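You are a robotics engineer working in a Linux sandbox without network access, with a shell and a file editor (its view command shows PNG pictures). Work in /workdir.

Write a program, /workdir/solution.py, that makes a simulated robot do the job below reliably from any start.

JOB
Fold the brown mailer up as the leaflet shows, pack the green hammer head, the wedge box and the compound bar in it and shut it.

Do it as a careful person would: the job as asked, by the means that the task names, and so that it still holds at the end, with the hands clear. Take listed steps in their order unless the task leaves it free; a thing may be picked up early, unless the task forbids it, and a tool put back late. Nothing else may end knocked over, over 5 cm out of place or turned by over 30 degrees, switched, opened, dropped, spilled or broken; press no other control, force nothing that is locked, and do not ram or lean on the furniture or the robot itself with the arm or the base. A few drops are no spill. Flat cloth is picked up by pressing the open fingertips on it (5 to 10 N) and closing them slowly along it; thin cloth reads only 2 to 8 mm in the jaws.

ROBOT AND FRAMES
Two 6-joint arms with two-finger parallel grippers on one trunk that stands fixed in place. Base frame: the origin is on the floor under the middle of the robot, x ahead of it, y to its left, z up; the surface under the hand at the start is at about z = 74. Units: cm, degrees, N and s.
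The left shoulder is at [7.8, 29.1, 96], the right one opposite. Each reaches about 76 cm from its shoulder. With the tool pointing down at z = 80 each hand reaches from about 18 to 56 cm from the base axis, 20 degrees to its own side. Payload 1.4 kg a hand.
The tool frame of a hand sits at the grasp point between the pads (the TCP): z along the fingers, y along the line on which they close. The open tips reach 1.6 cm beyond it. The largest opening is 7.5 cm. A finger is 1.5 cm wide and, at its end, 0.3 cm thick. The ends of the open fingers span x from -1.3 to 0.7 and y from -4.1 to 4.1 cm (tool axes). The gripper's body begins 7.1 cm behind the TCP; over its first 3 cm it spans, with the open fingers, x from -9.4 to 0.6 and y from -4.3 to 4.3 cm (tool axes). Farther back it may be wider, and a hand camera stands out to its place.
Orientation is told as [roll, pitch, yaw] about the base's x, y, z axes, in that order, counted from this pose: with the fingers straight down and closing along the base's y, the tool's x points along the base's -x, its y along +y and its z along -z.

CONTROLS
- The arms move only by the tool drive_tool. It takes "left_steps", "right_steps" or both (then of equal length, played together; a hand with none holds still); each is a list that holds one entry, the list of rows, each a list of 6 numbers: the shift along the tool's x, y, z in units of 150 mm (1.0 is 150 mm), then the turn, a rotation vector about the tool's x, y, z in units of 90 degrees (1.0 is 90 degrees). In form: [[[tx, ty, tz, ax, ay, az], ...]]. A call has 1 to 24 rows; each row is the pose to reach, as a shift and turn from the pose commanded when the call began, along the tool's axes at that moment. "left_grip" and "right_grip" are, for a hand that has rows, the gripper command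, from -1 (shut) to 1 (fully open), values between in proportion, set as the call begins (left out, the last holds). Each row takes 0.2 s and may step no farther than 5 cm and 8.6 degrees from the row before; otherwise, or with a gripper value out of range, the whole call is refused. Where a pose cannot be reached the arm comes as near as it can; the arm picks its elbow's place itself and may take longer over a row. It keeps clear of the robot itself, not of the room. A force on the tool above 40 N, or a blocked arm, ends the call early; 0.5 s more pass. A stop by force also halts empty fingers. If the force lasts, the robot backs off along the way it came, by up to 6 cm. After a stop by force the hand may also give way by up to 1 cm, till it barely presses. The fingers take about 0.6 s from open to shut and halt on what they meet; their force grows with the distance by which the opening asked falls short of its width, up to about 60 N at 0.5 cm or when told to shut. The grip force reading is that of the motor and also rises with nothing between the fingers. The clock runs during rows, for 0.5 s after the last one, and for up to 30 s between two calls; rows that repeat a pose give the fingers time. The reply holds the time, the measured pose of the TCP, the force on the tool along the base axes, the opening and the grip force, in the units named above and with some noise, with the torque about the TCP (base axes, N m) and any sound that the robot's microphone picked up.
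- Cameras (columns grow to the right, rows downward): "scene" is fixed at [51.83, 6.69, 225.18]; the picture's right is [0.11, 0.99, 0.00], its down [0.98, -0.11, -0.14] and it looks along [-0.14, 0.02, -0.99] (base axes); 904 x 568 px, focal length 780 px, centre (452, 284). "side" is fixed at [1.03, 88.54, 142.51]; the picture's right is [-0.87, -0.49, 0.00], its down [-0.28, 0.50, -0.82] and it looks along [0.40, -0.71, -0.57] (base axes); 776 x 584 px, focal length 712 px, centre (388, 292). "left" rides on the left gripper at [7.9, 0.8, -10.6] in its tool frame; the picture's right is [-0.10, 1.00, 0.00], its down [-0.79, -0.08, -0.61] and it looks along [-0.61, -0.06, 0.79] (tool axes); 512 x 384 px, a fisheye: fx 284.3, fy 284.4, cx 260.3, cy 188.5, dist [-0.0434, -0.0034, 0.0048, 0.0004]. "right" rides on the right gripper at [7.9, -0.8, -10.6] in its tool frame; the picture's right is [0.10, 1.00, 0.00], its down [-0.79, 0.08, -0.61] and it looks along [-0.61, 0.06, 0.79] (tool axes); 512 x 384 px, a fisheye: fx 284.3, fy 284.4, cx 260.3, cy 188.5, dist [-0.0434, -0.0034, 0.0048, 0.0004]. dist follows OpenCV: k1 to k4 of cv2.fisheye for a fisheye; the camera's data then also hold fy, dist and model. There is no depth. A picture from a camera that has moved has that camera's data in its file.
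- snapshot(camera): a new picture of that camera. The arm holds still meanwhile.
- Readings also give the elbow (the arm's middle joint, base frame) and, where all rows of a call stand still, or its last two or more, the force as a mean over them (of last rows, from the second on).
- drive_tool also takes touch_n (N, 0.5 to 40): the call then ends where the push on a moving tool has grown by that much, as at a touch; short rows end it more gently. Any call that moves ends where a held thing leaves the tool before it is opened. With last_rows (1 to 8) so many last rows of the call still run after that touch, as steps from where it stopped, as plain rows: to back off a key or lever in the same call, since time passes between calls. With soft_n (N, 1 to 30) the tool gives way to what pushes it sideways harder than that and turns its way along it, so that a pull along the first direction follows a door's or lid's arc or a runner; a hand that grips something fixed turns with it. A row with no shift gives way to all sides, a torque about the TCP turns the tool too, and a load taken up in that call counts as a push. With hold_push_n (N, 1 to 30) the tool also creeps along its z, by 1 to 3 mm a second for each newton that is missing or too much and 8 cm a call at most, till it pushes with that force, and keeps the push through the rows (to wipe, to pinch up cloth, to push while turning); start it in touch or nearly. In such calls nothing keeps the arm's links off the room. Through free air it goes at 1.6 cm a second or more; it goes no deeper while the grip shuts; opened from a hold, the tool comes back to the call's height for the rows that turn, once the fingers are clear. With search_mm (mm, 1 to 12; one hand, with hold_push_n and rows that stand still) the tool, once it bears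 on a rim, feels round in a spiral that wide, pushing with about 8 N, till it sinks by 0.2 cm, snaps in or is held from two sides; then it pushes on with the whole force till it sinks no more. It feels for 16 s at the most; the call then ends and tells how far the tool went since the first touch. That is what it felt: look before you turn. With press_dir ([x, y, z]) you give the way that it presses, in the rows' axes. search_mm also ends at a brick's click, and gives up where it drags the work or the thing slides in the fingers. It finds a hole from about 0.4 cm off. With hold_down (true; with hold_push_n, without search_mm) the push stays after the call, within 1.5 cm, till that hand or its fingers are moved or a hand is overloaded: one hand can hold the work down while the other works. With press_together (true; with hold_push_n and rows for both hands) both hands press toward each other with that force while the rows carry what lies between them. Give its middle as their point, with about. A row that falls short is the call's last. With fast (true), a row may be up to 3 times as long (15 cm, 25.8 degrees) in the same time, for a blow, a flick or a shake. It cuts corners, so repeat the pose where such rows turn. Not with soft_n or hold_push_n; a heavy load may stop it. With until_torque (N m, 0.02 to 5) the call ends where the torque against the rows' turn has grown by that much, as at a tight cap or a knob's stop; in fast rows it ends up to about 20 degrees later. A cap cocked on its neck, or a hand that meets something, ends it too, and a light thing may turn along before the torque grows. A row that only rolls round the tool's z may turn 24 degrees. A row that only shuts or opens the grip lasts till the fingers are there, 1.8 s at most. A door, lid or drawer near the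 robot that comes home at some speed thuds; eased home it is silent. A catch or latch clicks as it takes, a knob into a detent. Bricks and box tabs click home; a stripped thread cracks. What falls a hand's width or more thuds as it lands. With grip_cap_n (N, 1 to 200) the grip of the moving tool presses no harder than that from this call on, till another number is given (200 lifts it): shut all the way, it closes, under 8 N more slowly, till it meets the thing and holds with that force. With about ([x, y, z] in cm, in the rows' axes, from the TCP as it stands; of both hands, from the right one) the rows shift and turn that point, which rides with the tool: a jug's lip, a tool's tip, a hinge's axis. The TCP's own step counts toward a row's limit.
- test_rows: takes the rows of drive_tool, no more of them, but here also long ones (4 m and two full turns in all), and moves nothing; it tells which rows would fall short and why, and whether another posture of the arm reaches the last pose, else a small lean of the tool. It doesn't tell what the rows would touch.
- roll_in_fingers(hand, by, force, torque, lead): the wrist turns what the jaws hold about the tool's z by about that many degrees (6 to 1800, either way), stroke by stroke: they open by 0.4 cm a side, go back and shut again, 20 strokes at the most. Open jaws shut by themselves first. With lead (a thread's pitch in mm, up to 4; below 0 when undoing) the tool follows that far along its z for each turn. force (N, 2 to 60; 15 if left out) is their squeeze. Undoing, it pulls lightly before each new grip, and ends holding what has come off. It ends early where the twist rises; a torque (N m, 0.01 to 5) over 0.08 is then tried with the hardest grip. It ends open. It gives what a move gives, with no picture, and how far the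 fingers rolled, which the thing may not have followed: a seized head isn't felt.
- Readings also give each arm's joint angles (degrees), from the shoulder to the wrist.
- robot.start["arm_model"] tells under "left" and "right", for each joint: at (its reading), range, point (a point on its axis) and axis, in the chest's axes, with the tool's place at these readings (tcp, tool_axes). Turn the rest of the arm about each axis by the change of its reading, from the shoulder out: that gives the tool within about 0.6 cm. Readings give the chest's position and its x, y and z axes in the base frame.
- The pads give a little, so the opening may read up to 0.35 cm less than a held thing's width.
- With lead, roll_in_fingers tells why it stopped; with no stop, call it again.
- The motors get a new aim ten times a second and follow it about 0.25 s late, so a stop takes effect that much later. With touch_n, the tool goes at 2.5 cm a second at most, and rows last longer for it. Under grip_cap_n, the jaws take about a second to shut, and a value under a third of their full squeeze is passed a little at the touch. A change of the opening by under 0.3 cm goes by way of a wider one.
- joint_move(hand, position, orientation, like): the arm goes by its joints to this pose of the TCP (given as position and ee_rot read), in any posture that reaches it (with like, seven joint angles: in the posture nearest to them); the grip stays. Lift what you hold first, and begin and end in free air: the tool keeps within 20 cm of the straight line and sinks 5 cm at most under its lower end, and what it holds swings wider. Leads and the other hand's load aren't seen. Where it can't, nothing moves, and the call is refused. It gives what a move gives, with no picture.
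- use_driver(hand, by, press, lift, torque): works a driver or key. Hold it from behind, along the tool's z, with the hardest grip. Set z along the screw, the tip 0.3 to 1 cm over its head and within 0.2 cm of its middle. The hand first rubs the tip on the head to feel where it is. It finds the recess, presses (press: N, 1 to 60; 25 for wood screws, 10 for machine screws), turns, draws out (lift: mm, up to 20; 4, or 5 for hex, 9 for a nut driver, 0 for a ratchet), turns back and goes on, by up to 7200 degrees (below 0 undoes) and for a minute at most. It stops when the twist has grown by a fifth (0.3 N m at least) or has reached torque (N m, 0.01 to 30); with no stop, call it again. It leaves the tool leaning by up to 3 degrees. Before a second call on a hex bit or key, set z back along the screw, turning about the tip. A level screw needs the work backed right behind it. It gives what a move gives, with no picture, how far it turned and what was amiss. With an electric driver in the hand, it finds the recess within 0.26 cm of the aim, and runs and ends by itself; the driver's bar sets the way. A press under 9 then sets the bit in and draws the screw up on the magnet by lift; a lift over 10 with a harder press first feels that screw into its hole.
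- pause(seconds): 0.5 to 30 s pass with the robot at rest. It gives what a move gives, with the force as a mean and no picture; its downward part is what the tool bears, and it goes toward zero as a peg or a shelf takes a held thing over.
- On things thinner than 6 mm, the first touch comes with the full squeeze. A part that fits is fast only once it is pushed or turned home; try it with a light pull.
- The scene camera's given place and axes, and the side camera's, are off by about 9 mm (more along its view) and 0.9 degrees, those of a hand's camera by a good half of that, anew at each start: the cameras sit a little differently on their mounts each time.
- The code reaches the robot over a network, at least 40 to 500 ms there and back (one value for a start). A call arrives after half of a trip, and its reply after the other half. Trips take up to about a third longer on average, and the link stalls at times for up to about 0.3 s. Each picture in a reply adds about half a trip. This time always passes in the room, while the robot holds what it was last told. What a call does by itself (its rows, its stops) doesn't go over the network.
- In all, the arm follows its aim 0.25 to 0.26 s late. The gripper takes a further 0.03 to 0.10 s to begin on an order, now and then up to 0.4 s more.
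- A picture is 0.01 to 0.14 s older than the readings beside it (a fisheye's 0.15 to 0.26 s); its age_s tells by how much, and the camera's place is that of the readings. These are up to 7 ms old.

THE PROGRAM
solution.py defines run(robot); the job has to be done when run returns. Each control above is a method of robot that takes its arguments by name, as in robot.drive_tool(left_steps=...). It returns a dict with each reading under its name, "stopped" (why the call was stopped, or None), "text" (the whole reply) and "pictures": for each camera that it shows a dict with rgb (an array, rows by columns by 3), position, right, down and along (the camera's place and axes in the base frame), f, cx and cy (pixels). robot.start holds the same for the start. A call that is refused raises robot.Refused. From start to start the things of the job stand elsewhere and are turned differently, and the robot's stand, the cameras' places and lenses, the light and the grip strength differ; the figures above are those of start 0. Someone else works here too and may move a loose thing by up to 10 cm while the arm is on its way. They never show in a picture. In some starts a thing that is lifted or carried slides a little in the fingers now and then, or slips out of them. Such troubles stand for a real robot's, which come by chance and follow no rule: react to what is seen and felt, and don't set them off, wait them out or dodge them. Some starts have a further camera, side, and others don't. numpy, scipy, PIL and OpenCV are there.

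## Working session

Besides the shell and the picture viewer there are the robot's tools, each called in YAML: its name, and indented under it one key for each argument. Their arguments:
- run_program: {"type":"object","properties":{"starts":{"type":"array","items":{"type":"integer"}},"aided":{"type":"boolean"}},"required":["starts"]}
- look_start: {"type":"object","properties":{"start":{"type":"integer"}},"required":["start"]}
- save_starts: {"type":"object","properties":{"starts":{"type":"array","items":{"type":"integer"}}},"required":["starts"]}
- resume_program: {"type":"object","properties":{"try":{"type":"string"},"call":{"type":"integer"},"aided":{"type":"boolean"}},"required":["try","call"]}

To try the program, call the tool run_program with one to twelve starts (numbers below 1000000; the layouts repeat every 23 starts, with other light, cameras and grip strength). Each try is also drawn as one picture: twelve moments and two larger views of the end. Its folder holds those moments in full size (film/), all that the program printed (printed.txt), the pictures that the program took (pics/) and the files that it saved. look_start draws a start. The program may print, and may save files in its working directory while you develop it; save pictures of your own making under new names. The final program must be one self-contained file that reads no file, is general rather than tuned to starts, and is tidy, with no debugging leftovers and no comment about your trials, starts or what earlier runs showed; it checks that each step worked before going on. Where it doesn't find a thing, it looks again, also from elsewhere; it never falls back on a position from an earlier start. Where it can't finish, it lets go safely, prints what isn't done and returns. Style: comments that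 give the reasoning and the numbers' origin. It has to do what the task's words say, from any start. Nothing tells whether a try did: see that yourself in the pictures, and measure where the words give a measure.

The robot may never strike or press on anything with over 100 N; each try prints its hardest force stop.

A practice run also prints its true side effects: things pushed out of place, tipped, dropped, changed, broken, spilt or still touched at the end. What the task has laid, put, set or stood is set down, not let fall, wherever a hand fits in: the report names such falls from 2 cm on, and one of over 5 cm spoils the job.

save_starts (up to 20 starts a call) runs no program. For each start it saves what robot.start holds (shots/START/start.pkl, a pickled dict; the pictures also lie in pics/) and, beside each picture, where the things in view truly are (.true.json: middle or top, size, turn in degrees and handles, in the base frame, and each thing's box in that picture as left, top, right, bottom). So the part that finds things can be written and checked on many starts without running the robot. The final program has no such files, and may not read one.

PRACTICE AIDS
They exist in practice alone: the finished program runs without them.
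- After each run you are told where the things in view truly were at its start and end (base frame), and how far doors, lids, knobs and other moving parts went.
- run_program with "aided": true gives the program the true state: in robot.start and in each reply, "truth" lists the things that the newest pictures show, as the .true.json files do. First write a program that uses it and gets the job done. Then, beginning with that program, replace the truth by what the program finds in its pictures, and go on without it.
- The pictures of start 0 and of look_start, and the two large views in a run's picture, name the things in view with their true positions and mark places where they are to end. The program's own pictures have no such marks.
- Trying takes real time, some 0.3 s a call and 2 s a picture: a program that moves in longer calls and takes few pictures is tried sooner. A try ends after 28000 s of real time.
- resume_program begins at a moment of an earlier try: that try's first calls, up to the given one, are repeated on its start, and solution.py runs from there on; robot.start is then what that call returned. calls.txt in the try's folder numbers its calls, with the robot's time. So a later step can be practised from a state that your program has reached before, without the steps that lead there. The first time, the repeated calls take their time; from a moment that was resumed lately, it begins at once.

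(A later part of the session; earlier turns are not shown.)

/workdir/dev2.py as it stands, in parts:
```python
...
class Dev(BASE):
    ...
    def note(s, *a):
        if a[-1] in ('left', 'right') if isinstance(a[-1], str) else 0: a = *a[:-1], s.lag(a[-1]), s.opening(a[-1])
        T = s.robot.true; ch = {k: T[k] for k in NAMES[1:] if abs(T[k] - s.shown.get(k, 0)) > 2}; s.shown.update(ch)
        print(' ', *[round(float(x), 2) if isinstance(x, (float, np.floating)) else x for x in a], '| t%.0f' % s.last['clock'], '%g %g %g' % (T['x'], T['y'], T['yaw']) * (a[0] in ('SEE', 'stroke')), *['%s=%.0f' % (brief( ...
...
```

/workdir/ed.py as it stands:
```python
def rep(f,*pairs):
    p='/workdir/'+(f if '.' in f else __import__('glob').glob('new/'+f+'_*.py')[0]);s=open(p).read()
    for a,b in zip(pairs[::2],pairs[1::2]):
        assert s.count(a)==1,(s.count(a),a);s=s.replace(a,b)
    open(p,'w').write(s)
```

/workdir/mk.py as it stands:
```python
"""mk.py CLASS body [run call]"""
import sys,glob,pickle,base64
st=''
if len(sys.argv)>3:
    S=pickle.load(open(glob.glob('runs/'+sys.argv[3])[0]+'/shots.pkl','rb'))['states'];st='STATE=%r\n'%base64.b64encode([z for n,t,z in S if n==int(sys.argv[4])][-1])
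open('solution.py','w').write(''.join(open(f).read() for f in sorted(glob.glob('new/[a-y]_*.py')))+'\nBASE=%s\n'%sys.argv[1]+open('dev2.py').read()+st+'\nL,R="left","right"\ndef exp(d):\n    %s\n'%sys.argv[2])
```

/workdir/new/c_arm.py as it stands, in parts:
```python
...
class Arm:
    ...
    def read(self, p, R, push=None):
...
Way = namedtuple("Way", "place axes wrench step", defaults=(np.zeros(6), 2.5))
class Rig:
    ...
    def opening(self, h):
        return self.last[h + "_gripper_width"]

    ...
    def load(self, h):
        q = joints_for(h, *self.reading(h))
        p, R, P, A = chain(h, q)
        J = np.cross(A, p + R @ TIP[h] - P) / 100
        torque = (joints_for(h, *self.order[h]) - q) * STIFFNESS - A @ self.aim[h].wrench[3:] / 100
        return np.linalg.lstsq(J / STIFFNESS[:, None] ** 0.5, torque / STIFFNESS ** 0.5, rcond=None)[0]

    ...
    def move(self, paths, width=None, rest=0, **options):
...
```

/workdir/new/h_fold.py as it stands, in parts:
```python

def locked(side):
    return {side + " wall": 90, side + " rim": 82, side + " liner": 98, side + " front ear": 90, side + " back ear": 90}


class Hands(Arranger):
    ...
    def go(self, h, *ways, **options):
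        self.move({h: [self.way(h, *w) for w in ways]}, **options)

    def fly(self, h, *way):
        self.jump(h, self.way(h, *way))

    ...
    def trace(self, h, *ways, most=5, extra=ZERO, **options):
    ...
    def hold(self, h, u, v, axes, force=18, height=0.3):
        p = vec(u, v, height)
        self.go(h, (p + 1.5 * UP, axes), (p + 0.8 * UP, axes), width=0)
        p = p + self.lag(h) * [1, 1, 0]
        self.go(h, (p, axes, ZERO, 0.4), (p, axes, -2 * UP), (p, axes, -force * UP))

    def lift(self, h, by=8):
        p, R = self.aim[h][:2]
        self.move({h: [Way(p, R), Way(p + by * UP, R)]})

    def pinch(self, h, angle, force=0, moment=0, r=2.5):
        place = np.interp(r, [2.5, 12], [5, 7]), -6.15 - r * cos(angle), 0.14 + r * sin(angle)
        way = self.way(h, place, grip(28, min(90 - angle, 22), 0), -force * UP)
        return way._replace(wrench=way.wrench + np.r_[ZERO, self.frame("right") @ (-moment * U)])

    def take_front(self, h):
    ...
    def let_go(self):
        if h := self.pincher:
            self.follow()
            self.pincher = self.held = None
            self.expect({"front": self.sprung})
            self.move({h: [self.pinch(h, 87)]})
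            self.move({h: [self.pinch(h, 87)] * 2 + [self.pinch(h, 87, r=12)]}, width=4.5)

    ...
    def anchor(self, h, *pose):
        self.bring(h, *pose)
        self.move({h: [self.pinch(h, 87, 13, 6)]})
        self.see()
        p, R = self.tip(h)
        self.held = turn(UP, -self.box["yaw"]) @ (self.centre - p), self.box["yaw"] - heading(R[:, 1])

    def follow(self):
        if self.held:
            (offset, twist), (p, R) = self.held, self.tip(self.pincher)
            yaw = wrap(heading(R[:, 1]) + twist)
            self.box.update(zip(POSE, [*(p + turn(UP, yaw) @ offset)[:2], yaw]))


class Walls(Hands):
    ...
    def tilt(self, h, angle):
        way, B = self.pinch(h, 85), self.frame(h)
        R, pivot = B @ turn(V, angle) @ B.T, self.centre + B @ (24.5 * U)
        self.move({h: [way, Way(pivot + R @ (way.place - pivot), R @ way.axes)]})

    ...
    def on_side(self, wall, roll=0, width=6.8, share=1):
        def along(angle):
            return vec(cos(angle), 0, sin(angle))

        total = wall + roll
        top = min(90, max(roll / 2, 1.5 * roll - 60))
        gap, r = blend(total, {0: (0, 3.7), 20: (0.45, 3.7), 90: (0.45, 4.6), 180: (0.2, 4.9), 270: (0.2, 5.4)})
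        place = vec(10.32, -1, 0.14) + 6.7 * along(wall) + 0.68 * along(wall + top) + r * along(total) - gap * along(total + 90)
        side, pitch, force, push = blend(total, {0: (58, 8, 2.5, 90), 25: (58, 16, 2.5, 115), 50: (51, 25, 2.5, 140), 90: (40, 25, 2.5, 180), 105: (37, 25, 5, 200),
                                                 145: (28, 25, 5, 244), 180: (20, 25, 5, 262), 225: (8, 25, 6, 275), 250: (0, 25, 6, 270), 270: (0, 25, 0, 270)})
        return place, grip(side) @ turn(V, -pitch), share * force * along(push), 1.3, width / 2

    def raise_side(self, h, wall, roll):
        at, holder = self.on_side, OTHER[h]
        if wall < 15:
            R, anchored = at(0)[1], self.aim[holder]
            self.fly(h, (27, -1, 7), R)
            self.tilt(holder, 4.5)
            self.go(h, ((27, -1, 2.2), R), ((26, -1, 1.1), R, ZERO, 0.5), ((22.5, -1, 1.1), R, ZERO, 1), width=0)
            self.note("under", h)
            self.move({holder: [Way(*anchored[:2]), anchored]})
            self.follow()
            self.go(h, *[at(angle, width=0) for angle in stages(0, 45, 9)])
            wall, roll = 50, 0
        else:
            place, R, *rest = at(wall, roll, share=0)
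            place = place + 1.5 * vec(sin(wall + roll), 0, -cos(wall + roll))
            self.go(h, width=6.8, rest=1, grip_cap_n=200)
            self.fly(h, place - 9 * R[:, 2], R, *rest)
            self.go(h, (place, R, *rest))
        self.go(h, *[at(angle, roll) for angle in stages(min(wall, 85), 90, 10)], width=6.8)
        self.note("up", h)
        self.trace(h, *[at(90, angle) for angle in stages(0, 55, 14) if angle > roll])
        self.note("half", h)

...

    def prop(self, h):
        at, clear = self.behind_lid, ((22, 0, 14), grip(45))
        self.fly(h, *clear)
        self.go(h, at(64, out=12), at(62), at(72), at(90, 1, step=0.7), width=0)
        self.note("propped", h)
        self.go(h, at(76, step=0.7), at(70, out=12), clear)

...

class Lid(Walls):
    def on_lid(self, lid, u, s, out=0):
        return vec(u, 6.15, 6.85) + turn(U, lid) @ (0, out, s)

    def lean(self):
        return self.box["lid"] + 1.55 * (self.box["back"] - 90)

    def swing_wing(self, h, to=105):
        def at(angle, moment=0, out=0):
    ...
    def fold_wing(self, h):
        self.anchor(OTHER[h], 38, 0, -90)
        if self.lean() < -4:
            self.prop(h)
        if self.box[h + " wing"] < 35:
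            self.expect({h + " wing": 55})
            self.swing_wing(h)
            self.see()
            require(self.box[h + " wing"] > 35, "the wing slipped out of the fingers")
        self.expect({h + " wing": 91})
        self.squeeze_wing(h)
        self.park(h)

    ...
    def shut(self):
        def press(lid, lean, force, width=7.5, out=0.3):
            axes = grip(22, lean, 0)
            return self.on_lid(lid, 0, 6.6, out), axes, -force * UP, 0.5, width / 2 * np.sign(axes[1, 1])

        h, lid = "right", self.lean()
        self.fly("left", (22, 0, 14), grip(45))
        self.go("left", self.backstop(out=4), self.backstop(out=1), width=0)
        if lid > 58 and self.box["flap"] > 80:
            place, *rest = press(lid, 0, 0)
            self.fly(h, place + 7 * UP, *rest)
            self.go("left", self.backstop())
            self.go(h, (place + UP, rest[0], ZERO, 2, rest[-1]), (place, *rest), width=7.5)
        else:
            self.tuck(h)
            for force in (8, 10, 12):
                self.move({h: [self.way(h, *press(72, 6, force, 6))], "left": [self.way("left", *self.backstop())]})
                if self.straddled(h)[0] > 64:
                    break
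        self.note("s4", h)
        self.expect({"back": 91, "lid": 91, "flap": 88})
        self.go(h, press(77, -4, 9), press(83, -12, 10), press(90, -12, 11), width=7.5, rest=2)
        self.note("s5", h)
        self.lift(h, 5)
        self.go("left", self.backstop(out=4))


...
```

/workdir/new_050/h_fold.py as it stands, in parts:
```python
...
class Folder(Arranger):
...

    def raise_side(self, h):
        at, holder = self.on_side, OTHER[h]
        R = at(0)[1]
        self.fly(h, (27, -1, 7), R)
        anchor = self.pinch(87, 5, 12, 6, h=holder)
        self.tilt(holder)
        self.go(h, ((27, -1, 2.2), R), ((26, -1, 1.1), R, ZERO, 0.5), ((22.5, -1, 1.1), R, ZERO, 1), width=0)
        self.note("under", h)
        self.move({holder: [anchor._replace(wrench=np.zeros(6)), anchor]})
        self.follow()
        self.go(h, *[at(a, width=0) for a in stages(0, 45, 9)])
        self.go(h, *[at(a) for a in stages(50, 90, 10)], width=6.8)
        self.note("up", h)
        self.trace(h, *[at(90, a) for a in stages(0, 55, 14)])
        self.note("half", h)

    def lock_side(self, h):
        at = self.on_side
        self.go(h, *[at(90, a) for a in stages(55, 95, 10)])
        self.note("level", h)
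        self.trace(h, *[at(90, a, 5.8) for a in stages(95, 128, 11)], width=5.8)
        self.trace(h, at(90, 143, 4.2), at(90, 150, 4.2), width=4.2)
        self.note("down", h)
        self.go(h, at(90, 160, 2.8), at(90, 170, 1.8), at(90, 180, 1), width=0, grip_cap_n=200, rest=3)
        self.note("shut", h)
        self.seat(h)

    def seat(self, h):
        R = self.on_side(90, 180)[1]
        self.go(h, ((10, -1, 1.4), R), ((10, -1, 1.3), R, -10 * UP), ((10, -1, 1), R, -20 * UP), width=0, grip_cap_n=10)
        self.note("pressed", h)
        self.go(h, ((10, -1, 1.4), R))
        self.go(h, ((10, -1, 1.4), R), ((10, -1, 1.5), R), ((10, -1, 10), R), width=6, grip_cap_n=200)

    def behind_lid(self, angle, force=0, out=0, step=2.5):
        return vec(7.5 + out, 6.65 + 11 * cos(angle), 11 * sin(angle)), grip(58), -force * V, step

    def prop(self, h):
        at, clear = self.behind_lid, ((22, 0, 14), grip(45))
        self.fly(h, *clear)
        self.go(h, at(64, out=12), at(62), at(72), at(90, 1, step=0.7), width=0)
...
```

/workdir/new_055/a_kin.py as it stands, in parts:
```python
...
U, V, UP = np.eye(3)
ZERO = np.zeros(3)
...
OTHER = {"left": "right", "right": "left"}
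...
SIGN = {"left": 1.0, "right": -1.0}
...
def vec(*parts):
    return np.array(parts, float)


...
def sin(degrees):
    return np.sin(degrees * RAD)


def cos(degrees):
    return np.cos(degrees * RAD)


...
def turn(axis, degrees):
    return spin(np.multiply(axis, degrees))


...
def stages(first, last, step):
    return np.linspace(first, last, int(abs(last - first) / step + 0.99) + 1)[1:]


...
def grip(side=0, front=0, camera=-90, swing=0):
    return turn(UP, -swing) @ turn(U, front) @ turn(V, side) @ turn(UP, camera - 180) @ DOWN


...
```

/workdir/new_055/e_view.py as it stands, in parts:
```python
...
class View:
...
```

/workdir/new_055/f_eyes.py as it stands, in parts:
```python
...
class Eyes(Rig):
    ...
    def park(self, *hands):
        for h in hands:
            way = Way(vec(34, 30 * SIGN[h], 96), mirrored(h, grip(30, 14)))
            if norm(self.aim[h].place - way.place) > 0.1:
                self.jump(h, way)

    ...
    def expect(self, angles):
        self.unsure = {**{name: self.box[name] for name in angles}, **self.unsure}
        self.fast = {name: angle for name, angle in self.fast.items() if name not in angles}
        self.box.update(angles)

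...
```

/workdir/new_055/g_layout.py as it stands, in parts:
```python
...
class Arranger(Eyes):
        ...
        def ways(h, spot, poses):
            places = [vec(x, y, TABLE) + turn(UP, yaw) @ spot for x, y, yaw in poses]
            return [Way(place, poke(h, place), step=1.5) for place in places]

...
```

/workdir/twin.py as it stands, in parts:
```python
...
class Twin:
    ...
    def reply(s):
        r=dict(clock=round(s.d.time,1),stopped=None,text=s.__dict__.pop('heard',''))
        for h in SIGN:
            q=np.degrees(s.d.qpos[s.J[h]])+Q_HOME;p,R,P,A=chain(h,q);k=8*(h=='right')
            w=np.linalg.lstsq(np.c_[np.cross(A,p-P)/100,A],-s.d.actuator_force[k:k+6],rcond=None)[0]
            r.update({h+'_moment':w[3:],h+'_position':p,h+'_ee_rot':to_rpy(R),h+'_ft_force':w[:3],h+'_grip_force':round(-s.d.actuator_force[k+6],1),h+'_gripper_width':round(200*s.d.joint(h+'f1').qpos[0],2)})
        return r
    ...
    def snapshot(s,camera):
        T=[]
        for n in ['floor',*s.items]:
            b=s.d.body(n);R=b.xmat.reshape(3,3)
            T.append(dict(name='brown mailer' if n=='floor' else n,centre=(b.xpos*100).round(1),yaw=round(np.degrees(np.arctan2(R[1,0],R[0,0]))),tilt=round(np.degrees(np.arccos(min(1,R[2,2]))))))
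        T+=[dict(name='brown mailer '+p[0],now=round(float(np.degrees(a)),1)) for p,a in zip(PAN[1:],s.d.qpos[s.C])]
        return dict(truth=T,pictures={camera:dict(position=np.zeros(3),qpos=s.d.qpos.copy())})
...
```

```bash
cd /workdir; cat > /tmp/e.py <<'E'
from ed import rep
s=open('new/h_fold.py').read()
a=s.index('    def raise_side(self, h, wall, roll):');b=s.index('class Lid(Walls):')
s=s[:a]+'''    def raise_side(self, h):
        at, holder = self.on_side, OTHER[h]
        R, anchored = at(0)[1], self.aim[holder]
        self.fly(h, (27, -1, 7), R)
        self.tilt(holder, 4.5)
        self.go(h, ((27, -1, 2.2), R), ((26, -1, 1.1), R, ZERO, 0.5), ((22.5, -1, 1.1), R, ZERO, 1), width=0)
        self.note("under", h)
        self.move({holder: [Way(*anchored[:2]), anchored]})
        self.follow()
        self.go(h, *[at(angle, width=0) for angle in stages(0, 45, 9)])
        self.go(h, *[at(angle) for angle in stages(50, 90, 10)], width=6.8)
        self.note("up", h)
        self.trace(h, *[at(90, angle) for angle in stages(0, 55, 14)])
        self.note("half", h)
        if self.box["back"] < 85:
            self.move({holder: [self.pinch(holder, 90, 2, 10)]})
            self.sprung = 80
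            self.let_go()
            self.prop(holder)
            self.unprop(holder)
            self.take_front(holder)
            self.move({holder: [self.pinch(holder, 90, 4, 10)]})
        self.go(h, *[at(90, angle) for angle in stages(55, 95, 10)])
        self.note("level", h)

    def catch_side(self, h, wall):
        def at(angle, side, force=2, width=7.5):
            place = vec(10.32, -1, 0.14) + turn(V, -angle) @ (np.interp(side, [20, 40], [4.8, 5.5]), 0, -0.3)
            return place, grip(side) @ turn(V, -25), force * turn(V, -angle) @ UP, 1.3, -width / 2

        place, R, *rest = at(wall - 14, 57, 0)
        self.go(h, width=7.5, rest=1, grip_cap_n=200)
        self.fly(h, place - 9 * R[:, 2], R, *rest)
        self.go(h, (place, R, *rest), *[at(angle, np.interp(angle, [60, 90], [57, 42])) for angle in stages(wall - 5, 90, 10)])
        self.note("up", h)
        self.trace(h, at(90, 30, 2, 6.2), at(90, 20, 2, 6.2), width=6.2, most=3)
        self.note("level", h)

    def behind_lid(self, angle, force=0, out=0, step=2.5):
        return vec(7.5 + out, 6.65 + 11 * cos(angle), 11 * sin(angle)), grip(58), -force * V, step

    def prop(self, h, angle=90, force=1):
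        at = self.behind_lid
        self.expect({"back": 86})
        self.fly(h, *BESIDE)
        self.go(h, at(64, out=12), at(62), at(72), at(angle, force, step=0.7), width=0)
        self.note("propped", h)

    def unprop(self, h):
        self.go(h, self.behind_lid(76, step=0.7), self.behind_lid(70, out=12), BESIDE)

    def press_home(self, h):
        def at(force=0, height=1.4):
            return (10, -1, height - force / 50), self.on_side(90, 180)[1], -force * UP

        def press(squeeze, *forces):
            for force in forces:
                self.go(h, at(force), width=0, grip_cap_n=squeeze)
                self.note("pressed", force, h)
                if self.clicks > 1:
                    return True

        if self.opening(h) < 1.4 and self.clicks < 2 and not press(10, 8, 14):
            self.go(h, at(6))
            self.let_go()
            self.prop(OTHER[h], 96, 2.5)
            for squeeze in (10, 16, 22):
                self.go(h, at(), at(0, 1.8), width=1.3)
                self.go(h, width=0, grip_cap_n=squeeze, rest=4)
                if press(squeeze, squeeze, 1.5 * squeeze):
                    break
            self.unprop(OTHER[h])
        self.go(h, at())
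        self.go(h, at(), at(0, 1.5), at(0, 10), width=6, grip_cap_n=200)

    def lock_side(self, h):
        at = self.on_side
        self.anchor(OTHER[h], 40, -SIGN[h] / 2, -90)
        wall, roll = self.box[h + " wall"], self.box[h + " rim"] + self.box[h + " liner"]
        self.expect(locked(h))
        if wall < 15:
            self.raise_side(h)
        elif roll < 140:
            self.catch_side(h, wall)
        else:
            place, *rest = at(90, 143, 5.5, 0)
            self.go(h, width=5.5, rest=1, grip_cap_n=200)
            self.fly(h, place + 8 * UP, *rest)
            self.go(h, (place, *rest))
        self.sprung = 88
        self.trace(h, *[at(90, angle, 5.8) for angle in stages(95, 128, 11) if angle > roll], width=5.8)
        self.trace(h, at(90, 143, 4.2), at(90, 150, 4.2), width=4.2)
        self.note("down", h)
        self.go(h, at(90, 160, 2.8), at(90, 170, 1.8), at(90, 180, 1), width=0, grip_cap_n=200, rest=3)
        self.note("shut", h)
        self.press_home(h)
        self.park(h)
        if self.clicks > 1:
            self.fast.update(locked(h))
        else:
            self.let_go()


'''+s[b:]
open('new/h_fold.py','w').write(s)
rep('h','''            self.prop(h)
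''','''            self.prop(h)
            self.unprop(h)
''','''

def locked(side):''','''

BESIDE = (22, 0, 14), grip(45)


def locked(side):''','self.fly("left", (22, 0, 14), grip(45))','self.fly("left", *BESIDE)')
E
PYTHONPATH=. python3 /tmp/e.py;  python3 mk.py Folder "peek(d);d.lock_side(R);d.see()" 055_start2 379
```

```text
(no output)
```

resume_program:
  try: "055_start2"
  call: 379
  aided: true

```text
start 2: the program ran to its end; ended at 494 s after 98 calls; force stops 1, the hardest at 40 N; side effects: none; picture: runs/060_start2/film.png
truly, at the start (base frame, cm): brown mailer middle [44.7, 27.4, 74.1], turned 124.0 degrees; green hammer head middle [39.2, 56.4, 75.1], turned 12.0 degrees; brown mailer inside top [44.3, 27.2, 74.3], turned 124.0 degrees; wedge box middle [36.9, -20.6, 74.9], turned -179.0 degrees; compound bar middle [56.5, -10.0, 74.9], turned 89.0 degrees; brown mailer right lid wing middle [22.4, 26.6, 74.1], turned to 0.0 degrees (shut 90.0, open 0.0); brown mailer right back ear middle [29.8, 32.8, 74.1], turned to 0.0 degrees (shut 90.0, open 0.0); brown mailer left lid wing middle [35.5, 7.1, 74.1], turned to 0.0 degrees (shut 90.0, open 0.0); brown mailer lid middle [29.0, 16.9, 74.1], turned to -0.0 degrees (shut 90.0, open 0.0); brown mailer back wall middle [36.7, 22.1, 74.1], turned to -0.0 degrees (shut 90.0, open 0.0); brown mailer tuck flap middle [21.5, 11.9, 74.1], turned to -0.0 degrees (shut 90.0, open 0.0); brown mailer right outer wall middle [37.0, 38.8, 74.1], turned to 0.0 degrees (shut 90.0, open 0.0); brown mailer right wall top middle [35.0, 41.8, 74.1], turned to 0.0 degrees (shut 90.0, open 0.0); brown mailer right inner wall middle [33.0, 44.8, 74.1], turned to 0.0 degrees (shut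 90.0, open 0.0); brown mailer left back ear middle [44.0, 11.6, 74.1], turned to 0.0 degrees (shut 90.0, open 0.0); brown mailer right front ear middle [45.3, 43.2, 74.1], turned to -0.0 degrees (shut 90.0, open 0.0)
truly, at the end (base frame, cm): brown mailer middle [40.5, -0.1, 74.1], turned -85.0 degrees; green hammer head middle [39.2, 56.4, 75.1], turned 12.0 degrees; brown mailer inside top [40.9, -0.1, 74.3], turned -85.0 degrees; wedge box middle [39.8, -39.8, 74.9], turned 162.0 degrees; compound bar middle [51.9, -39.6, 74.9], turned -13.0 degrees; brown mailer left lid wing middle [45.3, 12.1, 86.9], turned to 1.4 degrees (shut 90.0, open 0.0); brown mailer right lid wing middle [47.2, -11.3, 86.9], turned to 0.2 degrees (shut 90.0, open 0.0); brown mailer left inner wall middle [38.8, 20.9, 74.2], turned to 0.3 degrees (shut 90.0, open 0.0); brown mailer right wall top middle [41.4, -10.1, 80.9], turned to 78.6 degrees (shut 90.0, open 0.0); brown mailer left wall top middle [39.1, 17.2, 74.2], turned to 0.6 degrees (shut 90.0, open 0.0); brown mailer right front ear middle [37.6, -10.4, 77.7], turned to 89.5 degrees (shut 90.0, open 0.0); brown mailer right outer wall middle [41.4, -10.4, 77.5], turned to 89.7 degrees (shut 90.0, open 0.0); brown mailer left front ear middle [35.8, 10.1, 77.6], turned to 78.2 degrees (shut 90.0, open 0.0); brown mailer right inner wall middle [41.3, -9.7, 77.7], turned to 100.7 degrees (shut 90.0, open 0.0); brown mailer left outer wall middle [39.4, 13.6, 74.2], turned to 0.2 degrees (shut 90.0, open 0.0); brown mailer left back ear middle [43.0, 10.9, 77.3], turned to 75.3 degrees (shut 90.0, open 0.0)
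truly, parts that move: brown mailer right lid wing turns from 90 (shut) to 0 (open) degrees: 0 at the start, 0 to 0.2 on the way, 0.2 at the end; brown mailer right back ear turns from 90 (shut) to 0 (open) degrees: 0 at the start, 0 to 96.2 on the way, 89.6 at the end; brown mailer left lid wing turns from 90 (shut) to 0 (open) degrees: 0 at the start, 0 to 1.5 on the way, 1.4 at the end; brown mailer lid turns from 90 (shut) to 0 (open) degrees: -0 at the start, -0 to 3.9 on the way, 1.1 at the end; brown mailer back wall turns from 90 (shut) to 0 (open) degrees: -0 at the start, -0 to 91.2 on the way, 91.1 at the end; brown mailer tuck flap turns from 90 (shut) to 0 (open) degrees: -0 at the start, -0 to 0.5 on the way, 0.3 at the end; brown mailer right outer wall turns from 90 (shut) to 0 (open) degrees: 0 at the start, 0 to 90.4 on the way, 89.7 at the end; brown mailer right wall top turns from 90 (shut) to 0 (open) degrees: 0 at the start, -0.1 to 86.8 on the way, 78.6 at the end
  SEE 18 0.96 | t492 40.5 -0.1 -85
```

```bash
cd /workdir; cat $(ls -dt runs/* | head -1)/notes.txt | cut -c1-130 | tail -n +7; python3 mk.py Folder "peek(d);d.lock_side(R);d.see()" 055_start2 425
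```

```text
  level [-0.8  0.8  1. ] 6.85 | t443  fr=90 ba=83 Rr=68 Rl=45
  down [-0.3  1.   0.8] 4.23 | t448  Rr=87 Rl=71
  shut [0.  0.9 0. ] 0.84 | t450  Rr=68 Rl=112
  pressed 8 [0.1 1.  0.1] 0.88 | t451 
  pressed 14 [0.1 1.  0.1] 0.91 | t452  Rr=73 Rl=107
  propped [-0.1 -0.   0.2] 0.0 | t462  fr=83 ba=91 li=4
  pressed 10 [ 0.   0.6 -0. ] 0.88 | t466 
  pressed 15.0 [0.  0.6 0. ] 0.88 | t468 
  pressed 16 [-0.2  1.   0.3] 0.87 | t472  Rr=76 Rl=105
  pressed 24.0 [-0.4  1.4  0.7] 0.87 | t474 
   >> stopped in row 2 (right hand): the force on the tool passed its limit at 40 N (the readings are from after the stop); the co
  pressed 22 [-0.6  2.   1. ] 0.89 | t480 
  pressed 33.0 [-0.7  2.4  1.5] 0.89 | t482  Rr=79 Rl=101
   >> heard: click, click
  SEE 18 0.96 | t492 40.5 -0.1 -85
```

resume_program:
  try: "055_start2"
  call: 425
  aided: true

```text
start 2: the program ran to its end; ended at 498 s after 41 calls; force stops 0; side effects: none; picture: runs/061_start2/film.png
truly, at the start (base frame, cm): brown mailer middle [44.7, 27.4, 74.1], turned 124.0 degrees; green hammer head middle [39.2, 56.4, 75.1], turned 12.0 degrees; brown mailer inside top [44.3, 27.2, 74.3], turned 124.0 degrees; wedge box middle [36.9, -20.6, 74.9], turned -179.0 degrees; compound bar middle [56.5, -10.0, 74.9], turned 89.0 degrees; brown mailer right lid wing middle [22.4, 26.6, 74.1], turned to 0.0 degrees (shut 90.0, open 0.0); brown mailer right back ear middle [29.8, 32.8, 74.1], turned to 0.0 degrees (shut 90.0, open 0.0); brown mailer left lid wing middle [35.5, 7.1, 74.1], turned to 0.0 degrees (shut 90.0, open 0.0); brown mailer lid middle [29.0, 16.9, 74.1], turned to -0.0 degrees (shut 90.0, open 0.0); brown mailer back wall middle [36.7, 22.1, 74.1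], turned to -0.0 degrees (shut 90.0, open 0.0); brown mailer tuck flap middle [21.5, 11.9, 74.1], turned to -0.0 degrees (shut 90.0, open 0.0); brown mailer right outer wall middle [37.0, 38.8, 74.1], turned to 0.0 degrees (shut 90.0, open 0.0); brown mailer right wall top middle [35.0, 41.8, 74.1], turned to 0.0 degrees (shut 90.0, open 0.0); brown mailer right inner wall middle [33.0, 44.8, 74.1], turned to 0.0 degrees (shut 90.0, open 0.0); brown mailer left back ear middle [44.0, 11.6, 74.1], turned to 0.0 degrees (shut 90.0, open 0.0); brown mailer right front ear middle [45.3, 43.2, 74.1], turned to -0.0 degrees (shut 90.0, open 0.0)
truly, at the end (base frame, cm): brown mailer middle [42.3, -1.9, 74.1], turned -88.0 degrees; green hammer head middle [39.2, 56.4, 75.1], turned 12.0 degrees; brown mailer inside top [42.7, -1.8, 74.3], turned -88.0 degrees; wedge box middle [39.8, -39.8, 74.9], turned 162.0 degrees; compound bar middle [51.9, -39.6, 74.9], turned -13.0 degrees; brown mailer right wall top middle [42.9, -16.6, 79.6], turned to 38.1 degrees (shut 90.0, open 0.0); brown mailer right inner wall middle [42.8, -13.6, 81.5], turned to 64.7 degrees (shut 90.0, open 0.0); brown mailer right front ear middle [37.8, -12.6, 78.2], turned to 79.0 degrees (shut 90.0, open 0.0); brown mailer left inner wall middle [41.5, 19.1, 74.3], turned to 0.3 degrees (shut 90.0, open 0.0); brown mailer right outer wall middle [42.8, -14.4, 76.7], turned to 49.5 degrees (shut 90.0, open 0.0); brown mailer right lid wing middle [53.1, -13.2, 86.2], turned to 0.2 degrees (shut 90.0, open 0.0); brown mailer left wall top middle [41.7, 15.5, 74.2], turned to 0.6 degrees (shut 90.0, open 0.0); brown mailer right back ear middle [47.4, -12.4, 78.1], turned to 74.7 degrees (shut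 90.0, open 0.0); brown mailer left front ear middle [36.9, 8.5, 78.2], turned to 78.4 degrees (shut 90.0, open 0.0); brown mailer left lid wing middle [52.2, 10.2, 86.2], turned to 1.3 degrees (shut 90.0, open 0.0); brown mailer left outer wall middle [41.8, 11.8, 74.2], turned to 0.4 degrees (shut 90.0, open 0.0)
truly, parts that move: brown mailer right lid wing turns from 90 (shut) to 0 (open) degrees: 0 at the start, 0 to 0.2 on the way, 0.2 at the end; brown mailer right back ear turns from 90 (shut) to 0 (open) degrees: 0 at the start, 0 to 96.6 on the way, 74.7 at the end; brown mailer left lid wing turns from 90 (shut) to 0 (open) degrees: 0 at the start, 0 to 1.4 on the way, 1.3 at the end; brown mailer lid turns from 90 (shut) to 0 (open) degrees: -0 at the start, -1 to 1.6 on the way, -0.8 at the end; brown mailer back wall turns from 90 (shut) to 0 (open) degrees: -0 at the start, -0 to 88.8 on the way, 71.2 at the end; brown mailer tuck flap turns from 90 (shut) to 0 (open) degrees: -0 at the start, -0 to 0.5 on the way, 0.5 at the end; brown mailer right outer wall turns from 90 (shut) to 0 (open) degrees: 0 at the start, 0 to 90.4 on the way, 49.5 at the end; brown mailer right wall top turns from 90 (shut) to 0 (open) degrees: 0 at the start, -0.1 to 77.6 on the way, 38.1 at the end
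  SEE 6 0.9 !Rbe 88.7 !Rr 22.2 !Rl 97.9 | t495 42.3 -1.9 -88 Rfe=79 Rbe=75 Rw=50 Rr=38 Rl=65
```

```bash
cd /workdir; cat $(ls -dt runs/* | head -1)/notes.txt | cut -c1-130
```

```text
  SEE 0 0.84 !Rl 94.7 | t470 41.8 0.4 -86 fr=87 ba=72 Rfe=84 Rbe=75 Rw=51 Rr=41 Rl=62 Lfe=78 Lbe=75
  up [0.1 0.2 0.1] 7.5 | t476  Rfe=90 Rbe=94 Rw=90
  level [ 0.1  0.  -0.2] 6.21 | t479  ba=70 Rr=39
  down [ 0.9  0.3 -1.2] 4.75 | t484  Rbe=90 Rr=21 Rl=109
  shut [ 1.6  0.1 -2. ] 4.38 | t486  Rl=111
  SEE 6 0.9 !Rbe 88.7 !Rr 22.2 !Rl 97.9 | t495 42.3 -1.9 -88 Rfe=79 Rbe=75 Rw=50 Rr=38 Rl=65
```

```bash
cd /workdir; cat > /tmp/e.py <<'E'
from ed import rep
prop='''        if self.box["back"] < 85:
            self.move({holder: [self.pinch(holder, 90, 2, 10)]})
            self.sprung = 80
            self.let_go()
            self.prop(holder)
            self.unprop(holder)
            self.take_front(holder)
            self.move({holder: [self.pinch(holder, 90, 4, 10)]})
'''
rep('h',prop+'''        self.go(h, *[at(90, angle) for angle in stages(55, 95, 10)])
        self.note("level", h)
''','','''        self.trace(h, at(90, 30, 2, 6.2), at(90, 20, 2, 6.2), width=6.2, most=3)
        self.note("level", h)
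''','''        self.go(h, at(90, 45, 2, 4.8), width=4.8)
        self.trace(h, at(90, 35, 2, 4.8), at(90, 25, 2, 4.8), most=3)
        self.note("caught", h)
''','''        self.sprung = 88
        self.trace(h, *[at(90, angle, 5.8) for angle in stages(95, 128, 11) if angle > roll], width=5.8)
        self.trace(h, at(90, 143, 4.2), at(90, 150, 4.2), width=4.2)
''',prop+'''        self.sprung = 88
        self.go(h, *[at(90, angle) for angle in stages(55, 95, 10) if wall < 15])
        self.note("level", h)
        self.trace(h, *[at(90, angle, 4.8) for angle in stages(95, 128, 11) if roll < 140], width=4.8)
        self.note("128", h)
        self.trace(h, at(90, 143, 4), at(90, 150, 4), width=4)
''','''        at = self.on_side
        self.anchor(OTHER[h], 40''','''        at, holder = self.on_side, OTHER[h]
        self.anchor(holder, 40''',
'90: (0.45, 4.6), 180: (0.2, 4.9), 270: (0.2, 5.4)','90: (0.45, 3.7), 180: (0.2, 3.6), 215: (0.2, 3.8), 240: (0.2, 4.9), 270: (0.2, 5.4)',
'105: (37, 25, 5, 200)','105: (37, 25, 5.5, 200)','145: (28, 25, 5, 244), 180: (20, 25, 5, 262), 225: (8, 25, 6, 275)','145: (28, 25, 6, 238), 180: (20, 25, 6, 255), 225: (8, 25, 7.5, 272)',
'''            for squeeze in (10, 16, 22):
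''','''            for squeeze in (14, 20):
''','''        self.go(h, at())
        self.go(h, at(), at(0, 1.5), at(0, 10), width=6, grip_cap_n=200)
''','''        self.go(h, at())
        self.go(h, at(), at(0, 1.5), at(0, 10), width=6, grip_cap_n=200)

    def press_rim(self, h):
        R = grip(0, 0, 0)
        self.fly(h, (9.3, 0, 12), R)
        self.hold(h, 9.3, 0, R, 20, 7.1)
        self.note("rim", h)
        self.lift(h, 5)
''')
s=open('new/h_fold.py').read()
a=s.index('    def lock_side(self, h):');b=s.index('class Lid(Walls):')
print(s[a:b])
E
PYTHONPATH=. python3 /tmp/e.py;  python3 mk.py Folder "peek(d);d.lock_side(R);d.see();d.press_rim(R);d.see()" 055_start2 379
```

```text
    def lock_side(self, h):
        at, holder = self.on_side, OTHER[h]
        self.anchor(holder, 40, -SIGN[h] / 2, -90)
        wall, roll = self.box[h + " wall"], self.box[h + " rim"] + self.box[h + " liner"]
        self.expect(locked(h))
        if wall < 15:
            self.raise_side(h)
        elif roll < 140:
            self.catch_side(h, wall)
        else:
            place, *rest = at(90, 143, 5.5, 0)
            self.go(h, width=5.5, rest=1, grip_cap_n=200)
            self.fly(h, place + 8 * UP, *rest)
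            self.go(h, (place, *rest))
        if self.box["back"] < 85:
            self.move({holder: [self.pinch(holder, 90, 2, 10)]})
            self.sprung = 80
            self.let_go()
            self.prop(holder)
            self.unprop(holder)
            self.take_front(holder)
            self.move({holder: [self.pinch(holder, 90, 4, 10)]})
        self.sprung = 88
        self.go(h, *[at(90, angle) for angle in stages(55, 95, 10) if wall < 15])
        self.note("level", h)
        self.trace(h, *[at(90, angle, 4.8) for angle in stages(95, 128, 11) if roll < 140], width=4.8)
        self.note("128", h)
        self.trace(h, at(90, 143, 4), at(90, 150, 4), width=4)
        self.note("down", h)
        self.go(h, at(90, 160, 2.8), at(90, 170, 1.8), at(90, 180, 1), width=0, grip_cap_n=200, rest=3)
        self.note("shut", h)
        self.press_home(h)
        self.park(h)
        if self.clicks > 1:
            self.fast.update(locked(h))
        else:
            self.let_go()
```

resume_program:
  try: "055_start2"
  call: 379
  aided: true

```text
start 2: the program ran to its end; ended at 497 s after 104 calls; force stops 0; side effects: none; picture: runs/062_start2/film.png
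truly, at the start (base frame, cm): brown mailer middle [44.7, 27.4, 74.1], turned 124.0 degrees; green hammer head middle [39.2, 56.4, 75.1], turned 12.0 degrees; brown mailer inside top [44.3, 27.2, 74.3], turned 124.0 degrees; wedge box middle [36.9, -20.6, 74.9], turned -179.0 degrees; compound bar middle [56.5, -10.0, 74.9], turned 89.0 degrees; brown mailer right lid wing middle [22.4, 26.6, 74.1], turned to 0.0 degrees (shut 90.0, open 0.0); brown mailer right back ear middle [29.8, 32.8, 74.1], turned to 0.0 degrees (shut 90.0, open 0.0); brown mailer left lid wing middle [35.5, 7.1, 74.1], turned to 0.0 degrees (shut 90.0, open 0.0); brown mailer lid middle [29.0, 16.9, 74.1], turned to -0.0 degrees (shut 90.0, open 0.0); brown mailer back wall middle [36.7, 22.1, 74.1], turned to -0.0 degrees (shut 90.0, open 0.0); brown mailer tuck flap middle [21.5, 11.9, 74.1], turned to -0.0 degrees (shut 90.0, open 0.0); brown mailer right outer wall middle [37.0, 38.8, 74.1], turned to 0.0 degrees (shut 90.0, open 0.0); brown mailer right wall top middle [35.0, 41.8, 74.1], turned to 0.0 degrees (shut 90.0, open 0.0); brown mailer right inner wall middle [33.0, 44.8, 74.1], turned to 0.0 degrees (shut 90.0, open 0.0); brown mailer left back ear middle [44.0, 11.6, 74.1], turned to 0.0 degrees (shut 90.0, open 0.0); brown mailer right front ear middle [45.3, 43.2, 74.1], turned to -0.0 degrees (shut 90.0, open 0.0)
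truly, at the end (base frame, cm): brown mailer middle [43.2, 16.4, 74.1], turned -70.0 degrees; green hammer head middle [39.2, 56.4, 75.1], turned 12.0 degrees; brown mailer inside top [43.6, 16.5, 74.3], turned -70.0 degrees; wedge box middle [39.8, -39.8, 74.9], turned 162.0 degrees; compound bar middle [51.9, -39.6, 74.9], turned -13.0 degrees; brown mailer left lid wing middle [44.6, 29.4, 86.9], turned to 1.4 degrees (shut 90.0, open 0.0); brown mailer tuck flap middle [48.4, 18.3, 95.8], turned to 1.0 degrees (shut 90.0, open 0.0); brown mailer left front ear middle [36.0, 25.0, 77.6], turned to 78.1 degrees (shut 90.0, open 0.0); brown mailer lid middle [48.7, 18.4, 86.8], turned to 0.7 degrees (shut 90.0, open 0.0); brown mailer left back ear middle [42.7, 27.6, 77.3], turned to 75.3 degrees (shut 90.0, open 0.0); brown mailer left wall top middle [37.2, 32.7, 74.2], turned to 0.5 degrees (shut 90.0, open 0.0); brown mailer left outer wall middle [38.5, 29.2, 74.2], turned to 0.2 degrees (shut 90.0, open 0.0); brown mailer left inner wall middle [36.0, 36.1, 74.2], turned to 0.2 degrees (shut 90.0, open 0.0); brown mailer front wall middle [37.1, 14.1, 77.5], turned to 83.6 degrees (shut 90.0, open 0.0); brown mailer back wall middle [48.9, 18.5, 77.5], turned to 91.0 degrees (shut 90.0, open 0.0); brown mailer right wall top middle [46.6, 7.0, 80.9], turned to 78.7 degrees (shut 90.0, open 0.0)
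truly, parts that move: brown mailer right lid wing turns from 90 (shut) to 0 (open) degrees: 0 at the start, 0 to 0.2 on the way, 0.2 at the end; brown mailer right back ear turns from 90 (shut) to 0 (open) degrees: 0 at the start, 0 to 96.6 on the way, 89.6 at the end; brown mailer left lid wing turns from 90 (shut) to 0 (open) degrees: 0 at the start, 0 to 1.5 on the way, 1.4 at the end; brown mailer lid turns from 90 (shut) to 0 (open) degrees: -0 at the start, -0 to 3.5 on the way, 0.7 at the end; brown mailer back wall turns from 90 (shut) to 0 (open) degrees: -0 at the start, -0 to 91.2 on the way, 91 at the end; brown mailer tuck flap turns from 90 (shut) to 0 (open) degrees: -0 at the start, -0 to 1 on the way, 1 at the end; brown mailer right outer wall turns from 90 (shut) to 0 (open) degrees: 0 at the start, 0 to 90.4 on the way, 89.7 at the end; brown mailer right wall top turns from 90 (shut) to 0 (open) degrees: 0 at the start, -0.1 to 79.9 on the way, 78.7 at the end
  SEE 20 0.95 | t496 43.2 16.4 -70
```

```bash
cd /workdir; cat $(ls -dt runs/* | head -1)/notes.txt | cut -c1-130
```

```text
  SEE 0 0.94 | t405 41.2 -0.1 -88 fr=87 ba=67 Rfe=79 Rbe=75 Lfe=78 Lbe=76
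  under [-0.1  0.1  0.2] 0.01 | t412  fr=81 Lw=3
  up [ 0.4  0.2 -0.1] 6.78 | t418  fr=88 Rfe=89 Rbe=88 Rw=87 Rr=7 Rl=6 Lw=1
  half [-0.3  0.3  0.3] 6.81 | t421  Rbe=96 Rw=90 Rr=40 Rl=14
  propped [-0.   0.3  0.3] 0.0 | t431  ba=89 Rbe=90 Rr=43 Rl=10
  level [-0.1  1.1  1. ] 6.83 | t443  fr=90 Rr=66 Rl=49
  128 [-0.5  1.   0.7] 4.84 | t446  ba=83 Rr=75 Rl=67
  down [-0.5  1.4  0.9] 4.01 | t448  Rr=79 Rl=81
  shut [ 0.   1.1 -0.2] 0.8 | t450  Rr=68 Rl=112
  pressed 8 [ 0.1  1.2 -0.1] 0.9 | t451 
  pressed 14 [0.1 1.3 0.6] 0.9 | t453  Rr=71 Rl=109
  propped [-0.   0.   0.3] 0.0 | t463  fr=83 ba=91 li=4
  pressed 14 [-0.   0.6  0.1] 0.88 | t468 
  pressed 21.0 [-0.2  1.   0.3] 0.9 | t469 
  pressed 20 [-0.3  1.   0.3] 0.88 | t474 
  pressed 30.0 [-0.4  1.5  0.9] 0.9 | t475  Rr=74 Rl=106
   >> heard: click, click
  SEE 17 0.93 | t486 41 0.4 -86 Rr=79 Rl=101
  rim [-1.2  3.4  5.1] 0.0 | t492  li=1
  SEE 20 0.95 | t496 43.2 16.4 -70
```

```bash
cd /workdir; cat > /tmp/e.py <<'E'
from ed import rep
s=open('new/h_fold.py').read()
a=s.index('    def press_home(self, h):');b=s.index('    def lock_side(self, h):')
s=s[:a]+'''    def press_home(self, h):
        def at(height, force=0, step=2.5):
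            return (10, -1, height), self.on_side(90, 180)[1], -force * UP, step

        def rub(*ways, **options):
            if self.clicks < 2:
                self.go(h, *ways, **options)
                self.note("rub", ways[-1][0][2], options, h)

        for squeeze in (7.5, 7.5, 12, 16)[:4 * (self.opening(h) < 1.4)]:
            rub(at(1.2, 8), width=0, grip_cap_n=10)
            rub(at(0.6, 6, 0.15), width=0.98)
            rub(at(0.6), at(3.8), width=1.7)
            rub(at(3.6, squeeze / 2), at(1.4, squeeze, 0.18), width=0, grip_cap_n=squeeze)
        self.go(h, at(1.4), at(1.5), at(10), width=6, grip_cap_n=200)

'''+s[b:]
open('new/h_fold.py','w').write(s)
rep('h','''    def behind_lid(self, angle, force=0, out=0, step=2.5):
        return vec(7.5 + out, 6.65 + 11 * cos(angle), 11 * sin(angle)), grip(58), -force * V, step

    def prop(self, h, angle=90, force=1):
        at = self.behind_lid
''','''    def prop(self, h):
        def at(angle, force=0, out=0, step=2.5):
            return vec(7.5 + out, 6.65 + 11 * cos(angle), 11 * sin(angle)), grip(58), -force * V, step

''','at(angle, force, step=0.7)','at(90, 1, step=0.7)','''
    def unprop(self, h):
        self.go(h, self.behind_lid(76, step=0.7), self.behind_lid(70, out=12), BESIDE)
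''','''        self.go(h, at(76, step=0.7), at(70, out=12), BESIDE)
''','            self.unprop(holder)\n','','            self.unprop(h)\n','')
E
PYTHONPATH=. python3 /tmp/e.py;  python3 mk.py Folder "peek(d);d.lock_side(R);d.see();d.clicks=0;d.lock_side(L);d.see()" 055_start2 379
```

```text
(no output)
```

resume_program:
  try: "055_start2"
  call: 379
  aided: true

```text
start 2: the program ran to its end; ended at 511 s after 135 calls; force stops 0; side effects: post box front is still touched; picture: runs/063_start2/film.png
truly, at the start (base frame, cm): brown mailer middle [44.7, 27.4, 74.1], turned 124.0 degrees; green hammer head middle [39.2, 56.4, 75.1], turned 12.0 degrees; brown mailer inside top [44.3, 27.2, 74.3], turned 124.0 degrees; wedge box middle [36.9, -20.6, 74.9], turned -179.0 degrees; compound bar middle [56.5, -10.0, 74.9], turned 89.0 degrees; brown mailer right lid wing middle [22.4, 26.6, 74.1], turned to 0.0 degrees (shut 90.0, open 0.0); brown mailer right back ear middle [29.8, 32.8, 74.1], turned to 0.0 degrees (shut 90.0, open 0.0); brown mailer left lid wing middle [35.5, 7.1, 74.1], turned to 0.0 degrees (shut 90.0, open 0.0); brown mailer lid middle [29.0, 16.9, 74.1], turned to -0.0 degrees (shut 90.0, open 0.0); brown mailer back wall middle [36.7, 22.1, 74.1], turned to -0.0 degrees (shut 90.0, open 0.0); brown mailer tuck flap middle [21.5, 11.9, 74.1], turned to -0.0 degrees (shut 90.0, open 0.0); brown mailer right outer wall middle [37.0, 38.8, 74.1], turned to 0.0 degrees (shut 90.0, open 0.0); brown mailer right wall top middle [35.0, 41.8, 74.1], turned to 0.0 degrees (shut 90.0, open 0.0); brown mailer right inner wall middle [33.0, 44.8, 74.1], turned to 0.0 degrees (shut 90.0, open 0.0); brown mailer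 left back ear middle [44.0, 11.6, 74.1], turned to 0.0 degrees (shut 90.0, open 0.0); brown mailer right front ear middle [45.3, 43.2, 74.1], turned to -0.0 degrees (shut 90.0, open 0.0)
truly, at the end (base frame, cm): brown mailer middle [40.5, -0.4, 74.1], turned -90.0 degrees; green hammer head middle [39.2, 56.4, 75.1], turned 12.0 degrees; brown mailer inside top [40.9, -0.4, 74.3], turned -90.0 degrees; compound bar middle [51.9, -39.6, 74.9], turned -13.0 degrees; brown mailer right front ear middle [36.9, -10.4, 77.5], turned to 89.5 degrees (shut 90.0, open 0.0); brown mailer front wall middle [34.2, -0.4, 77.5], turned to 87.1 degrees (shut 90.0, open 0.0); brown mailer right inner wall middle [40.4, -10.1, 77.7], turned to 99.7 degrees (shut 90.0, open 0.0); brown mailer right outer wall middle [40.4, -10.8, 77.5], turned to 89.6 degrees (shut 90.0, open 0.0); brown mailer right wall top middle [40.4, -10.4, 80.9], turned to 79.6 degrees (shut 90.0, open 0.0); brown mailer right back ear middle [44.1, -10.5, 77.6], turned to 89.5 degrees (shut 90.0, open 0.0); brown mailer back wall middle [47.0, -0.5, 77.5], turned to 84.8 degrees (shut 90.0, open 0.0); brown mailer left inner wall middle [40.6, 9.2, 77.7], turned to 98.6 degrees (shut 90.0, open 0.0); brown mailer right lid wing middle [47.7, -12.2, 86.9], turned to 0.2 degrees (shut 90.0, open 0.0); brown mailer lid middle [47.8, -0.5, 86.8], turned to 0.2 degrees (shut 90.0, open 0.0); brown mailer left wall top middle [40.6, 9.6, 80.9], turned to 80.7 degrees (shut 90.0, open 0.0); brown mailer left outer wall middle [40.6, 9.9, 77.5], turned to 89.6 degrees (shut 90.0, open 0.0)
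truly, parts that move: brown mailer right lid wing turns from 90 (shut) to 0 (open) degrees: 0 at the start, 0 to 0.2 on the way, 0.2 at the end; brown mailer right back ear turns from 90 (shut) to 0 (open) degrees: 0 at the start, 0 to 96.3 on the way, 89.5 at the end; brown mailer left lid wing turns from 90 (shut) to 0 (open) degrees: 0 at the start, 0 to 1.4 on the way, 1.3 at the end; brown mailer lid turns from 90 (shut) to 0 (open) degrees: -0 at the start, -0 to 1.9 on the way, 0.2 at the end; brown mailer back wall turns from 90 (shut) to 0 (open) degrees: -0 at the start, -0 to 88.2 on the way, 84.8 at the end; brown mailer tuck flap turns from 90 (shut) to 0 (open) degrees: -0 at the start, -0 to 0.5 on the way, 0.5 at the end; brown mailer right outer wall turns from 90 (shut) to 0 (open) degrees: 0 at the start, 0 to 90.5 on the way, 89.6 at the end; brown mailer right wall top turns from 90 (shut) to 0 (open) degrees: 0 at the start, -0.1 to 95.5 on the way, 79.6 at the end
  SEE 29 0.84 | t510 40.5 -0.4 -90
```

```bash
cd /workdir; cat $(ls -dt runs/* | head -1)/notes.txt | cut -c1-130 | grep -v "under\| up \|half"
```

```text
  SEE 0 0.94 | t405 41.2 -0.1 -88 fr=87 ba=67 Rfe=79 Rbe=75 Lfe=78 Lbe=76
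  propped [-0.1  0.3  0.3] 0.01 | t431  ba=88 Rbe=90 Rr=42 Rl=10
  level [-0.4  0.8  0.8] 6.81 | t443  fr=90 Rr=88 Rl=23
  128 [-0.6  1.1  0.8] 4.83 | t446  ba=85 Rr=94 Rl=48
  down [-0.4  1.2  0.9] 4.04 | t448  Rl=62
  shut [ 0.   1.1 -0.3] 0.82 | t450  Rr=69 Rl=111
  rub 1.2 {'width': 0, 'grip_cap_n': 10} [ 0.1  1.1 -0.2] 0.95 | t452  Rr=80 Rl=100
   >> heard: click, click
  rub 0.6 {'width': 0.98} [0.2 1.5 0.3] 1.08 | t454 
  SEE 12 0.9 | t457 41.4 0.5 -86
  SEE 14 0.94 | t463 41.3 0.5 -86
  SEE 16 0.73 !Lbe 80.8 | t472 41 0 -90
  level [-0.4  0.5  0.6] 6.77 | t490  Lr=86 Ll=19
  128 [-0.5  0.7  0.6] 4.8 | t493  Lr=92 Ll=44
  down [-0.3  1.1  0.8] 4.02 | t496  Ll=61
  shut [-0.3  1.  -0.2] 0.86 | t498  Lr=71 Ll=109
  rub 1.2 {'width': 0, 'grip_cap_n': 10} [-0.2  1.1 -0.3] 0.91 | t499  Lr=78 Ll=102
  rub 0.6 {'width': 0.98} [-0.2  1.4  0.3] 0.92 | t501 
  rub 3.8 {'width': 1.7} [0.  0.1 0.2] 1.74 | t503  Ll=100
   >> heard: click, click
  rub 1.4 {'width': 0, 'grip_cap_n': 7.5} [-0.2  0.7 -1.4] 0.88 | t507  Lr=81
  SEE 29 0.84 | t510 40.5 -0.4 -90
```

```bash
cd /workdir; cat > /tmp/e.py <<'E'
from ed import rep
rep('h','(7.5, 7.5, 12, 16)','(7.5, 12, 17, 22)','at(1.4, squeeze, 0.18)','at(1.4, 1.3 * squeeze, 0.18)')
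rep('f','''        views = [View(name, self.robot.snapshot(camera=name)["pictures"][name], self.cast[name]) for name in cameras]
''','''        replies = {name: self.robot.snapshot(camera=name) for name in cameras}
        self.clicks += sum(reply["text"].count("click") for reply in replies.values())
        views = [View(name, reply["pictures"][name], self.cast[name]) for name, reply in replies.items()]
''')
E
PYTHONPATH=. python3 /tmp/e.py; wc -l runs/059_start2/calls.txt; grep -n "45[01]\.[0-9] s\|45[01] s" runs/059_start2/calls.txt | cut -c1-150; head -3 runs/059_start2/calls.txt | cut -c1-150
```

```text
455 runs/059_start2/calls.txt
426:426 450.4 s drive_tool
427:427 450.5 s snapshot
428:428 450.7 s snapshot
429:429 451.8 s drive_tool
430:430 451.8 s snapshot
1 1.0 s joint_move
2 2.6 s joint_move
3 2.7 s snapshot
```

```bash
cd /workdir; python3 - <<'E'
import pickle
S=pickle.load(open('runs/059_start2/shots.pkl','rb'))['shots']
print({k:round(S[0]['seen'][k],2) for k in('x','y','yaw')},[(s['true']['x'],s['true']['y'],s['true']['yaw']) for s in S[:9]])
E
python3 mk.py Folder "d.forget(SIGN);d.box['yaw']=-88;p=d.tip(R)[0]-d.frame(R)@vec(10,-1.8,0);d.box.update(x=p[0],y=p[1]);d.clicks=0;peek(d);d.press_home(R);d.note('end')" 055_start2 379
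```

```text
{'x': np.float64(40.96), 'y': np.float64(-0.68), 'yaw': np.float64(-88.63)} [(41.2, -0.1, -88.0), (41.2, -0.1, -88.0), (41.2, 0.1, -88.0), (41.2, 0.1, -87.0), (41.2, 0.1, -87.0), (41.1, 0.2, -86.0), (41.5, 0.4, -86.0), (41.5, 0.4, -86.0), (41.5, 0.4, -86.0)]
```

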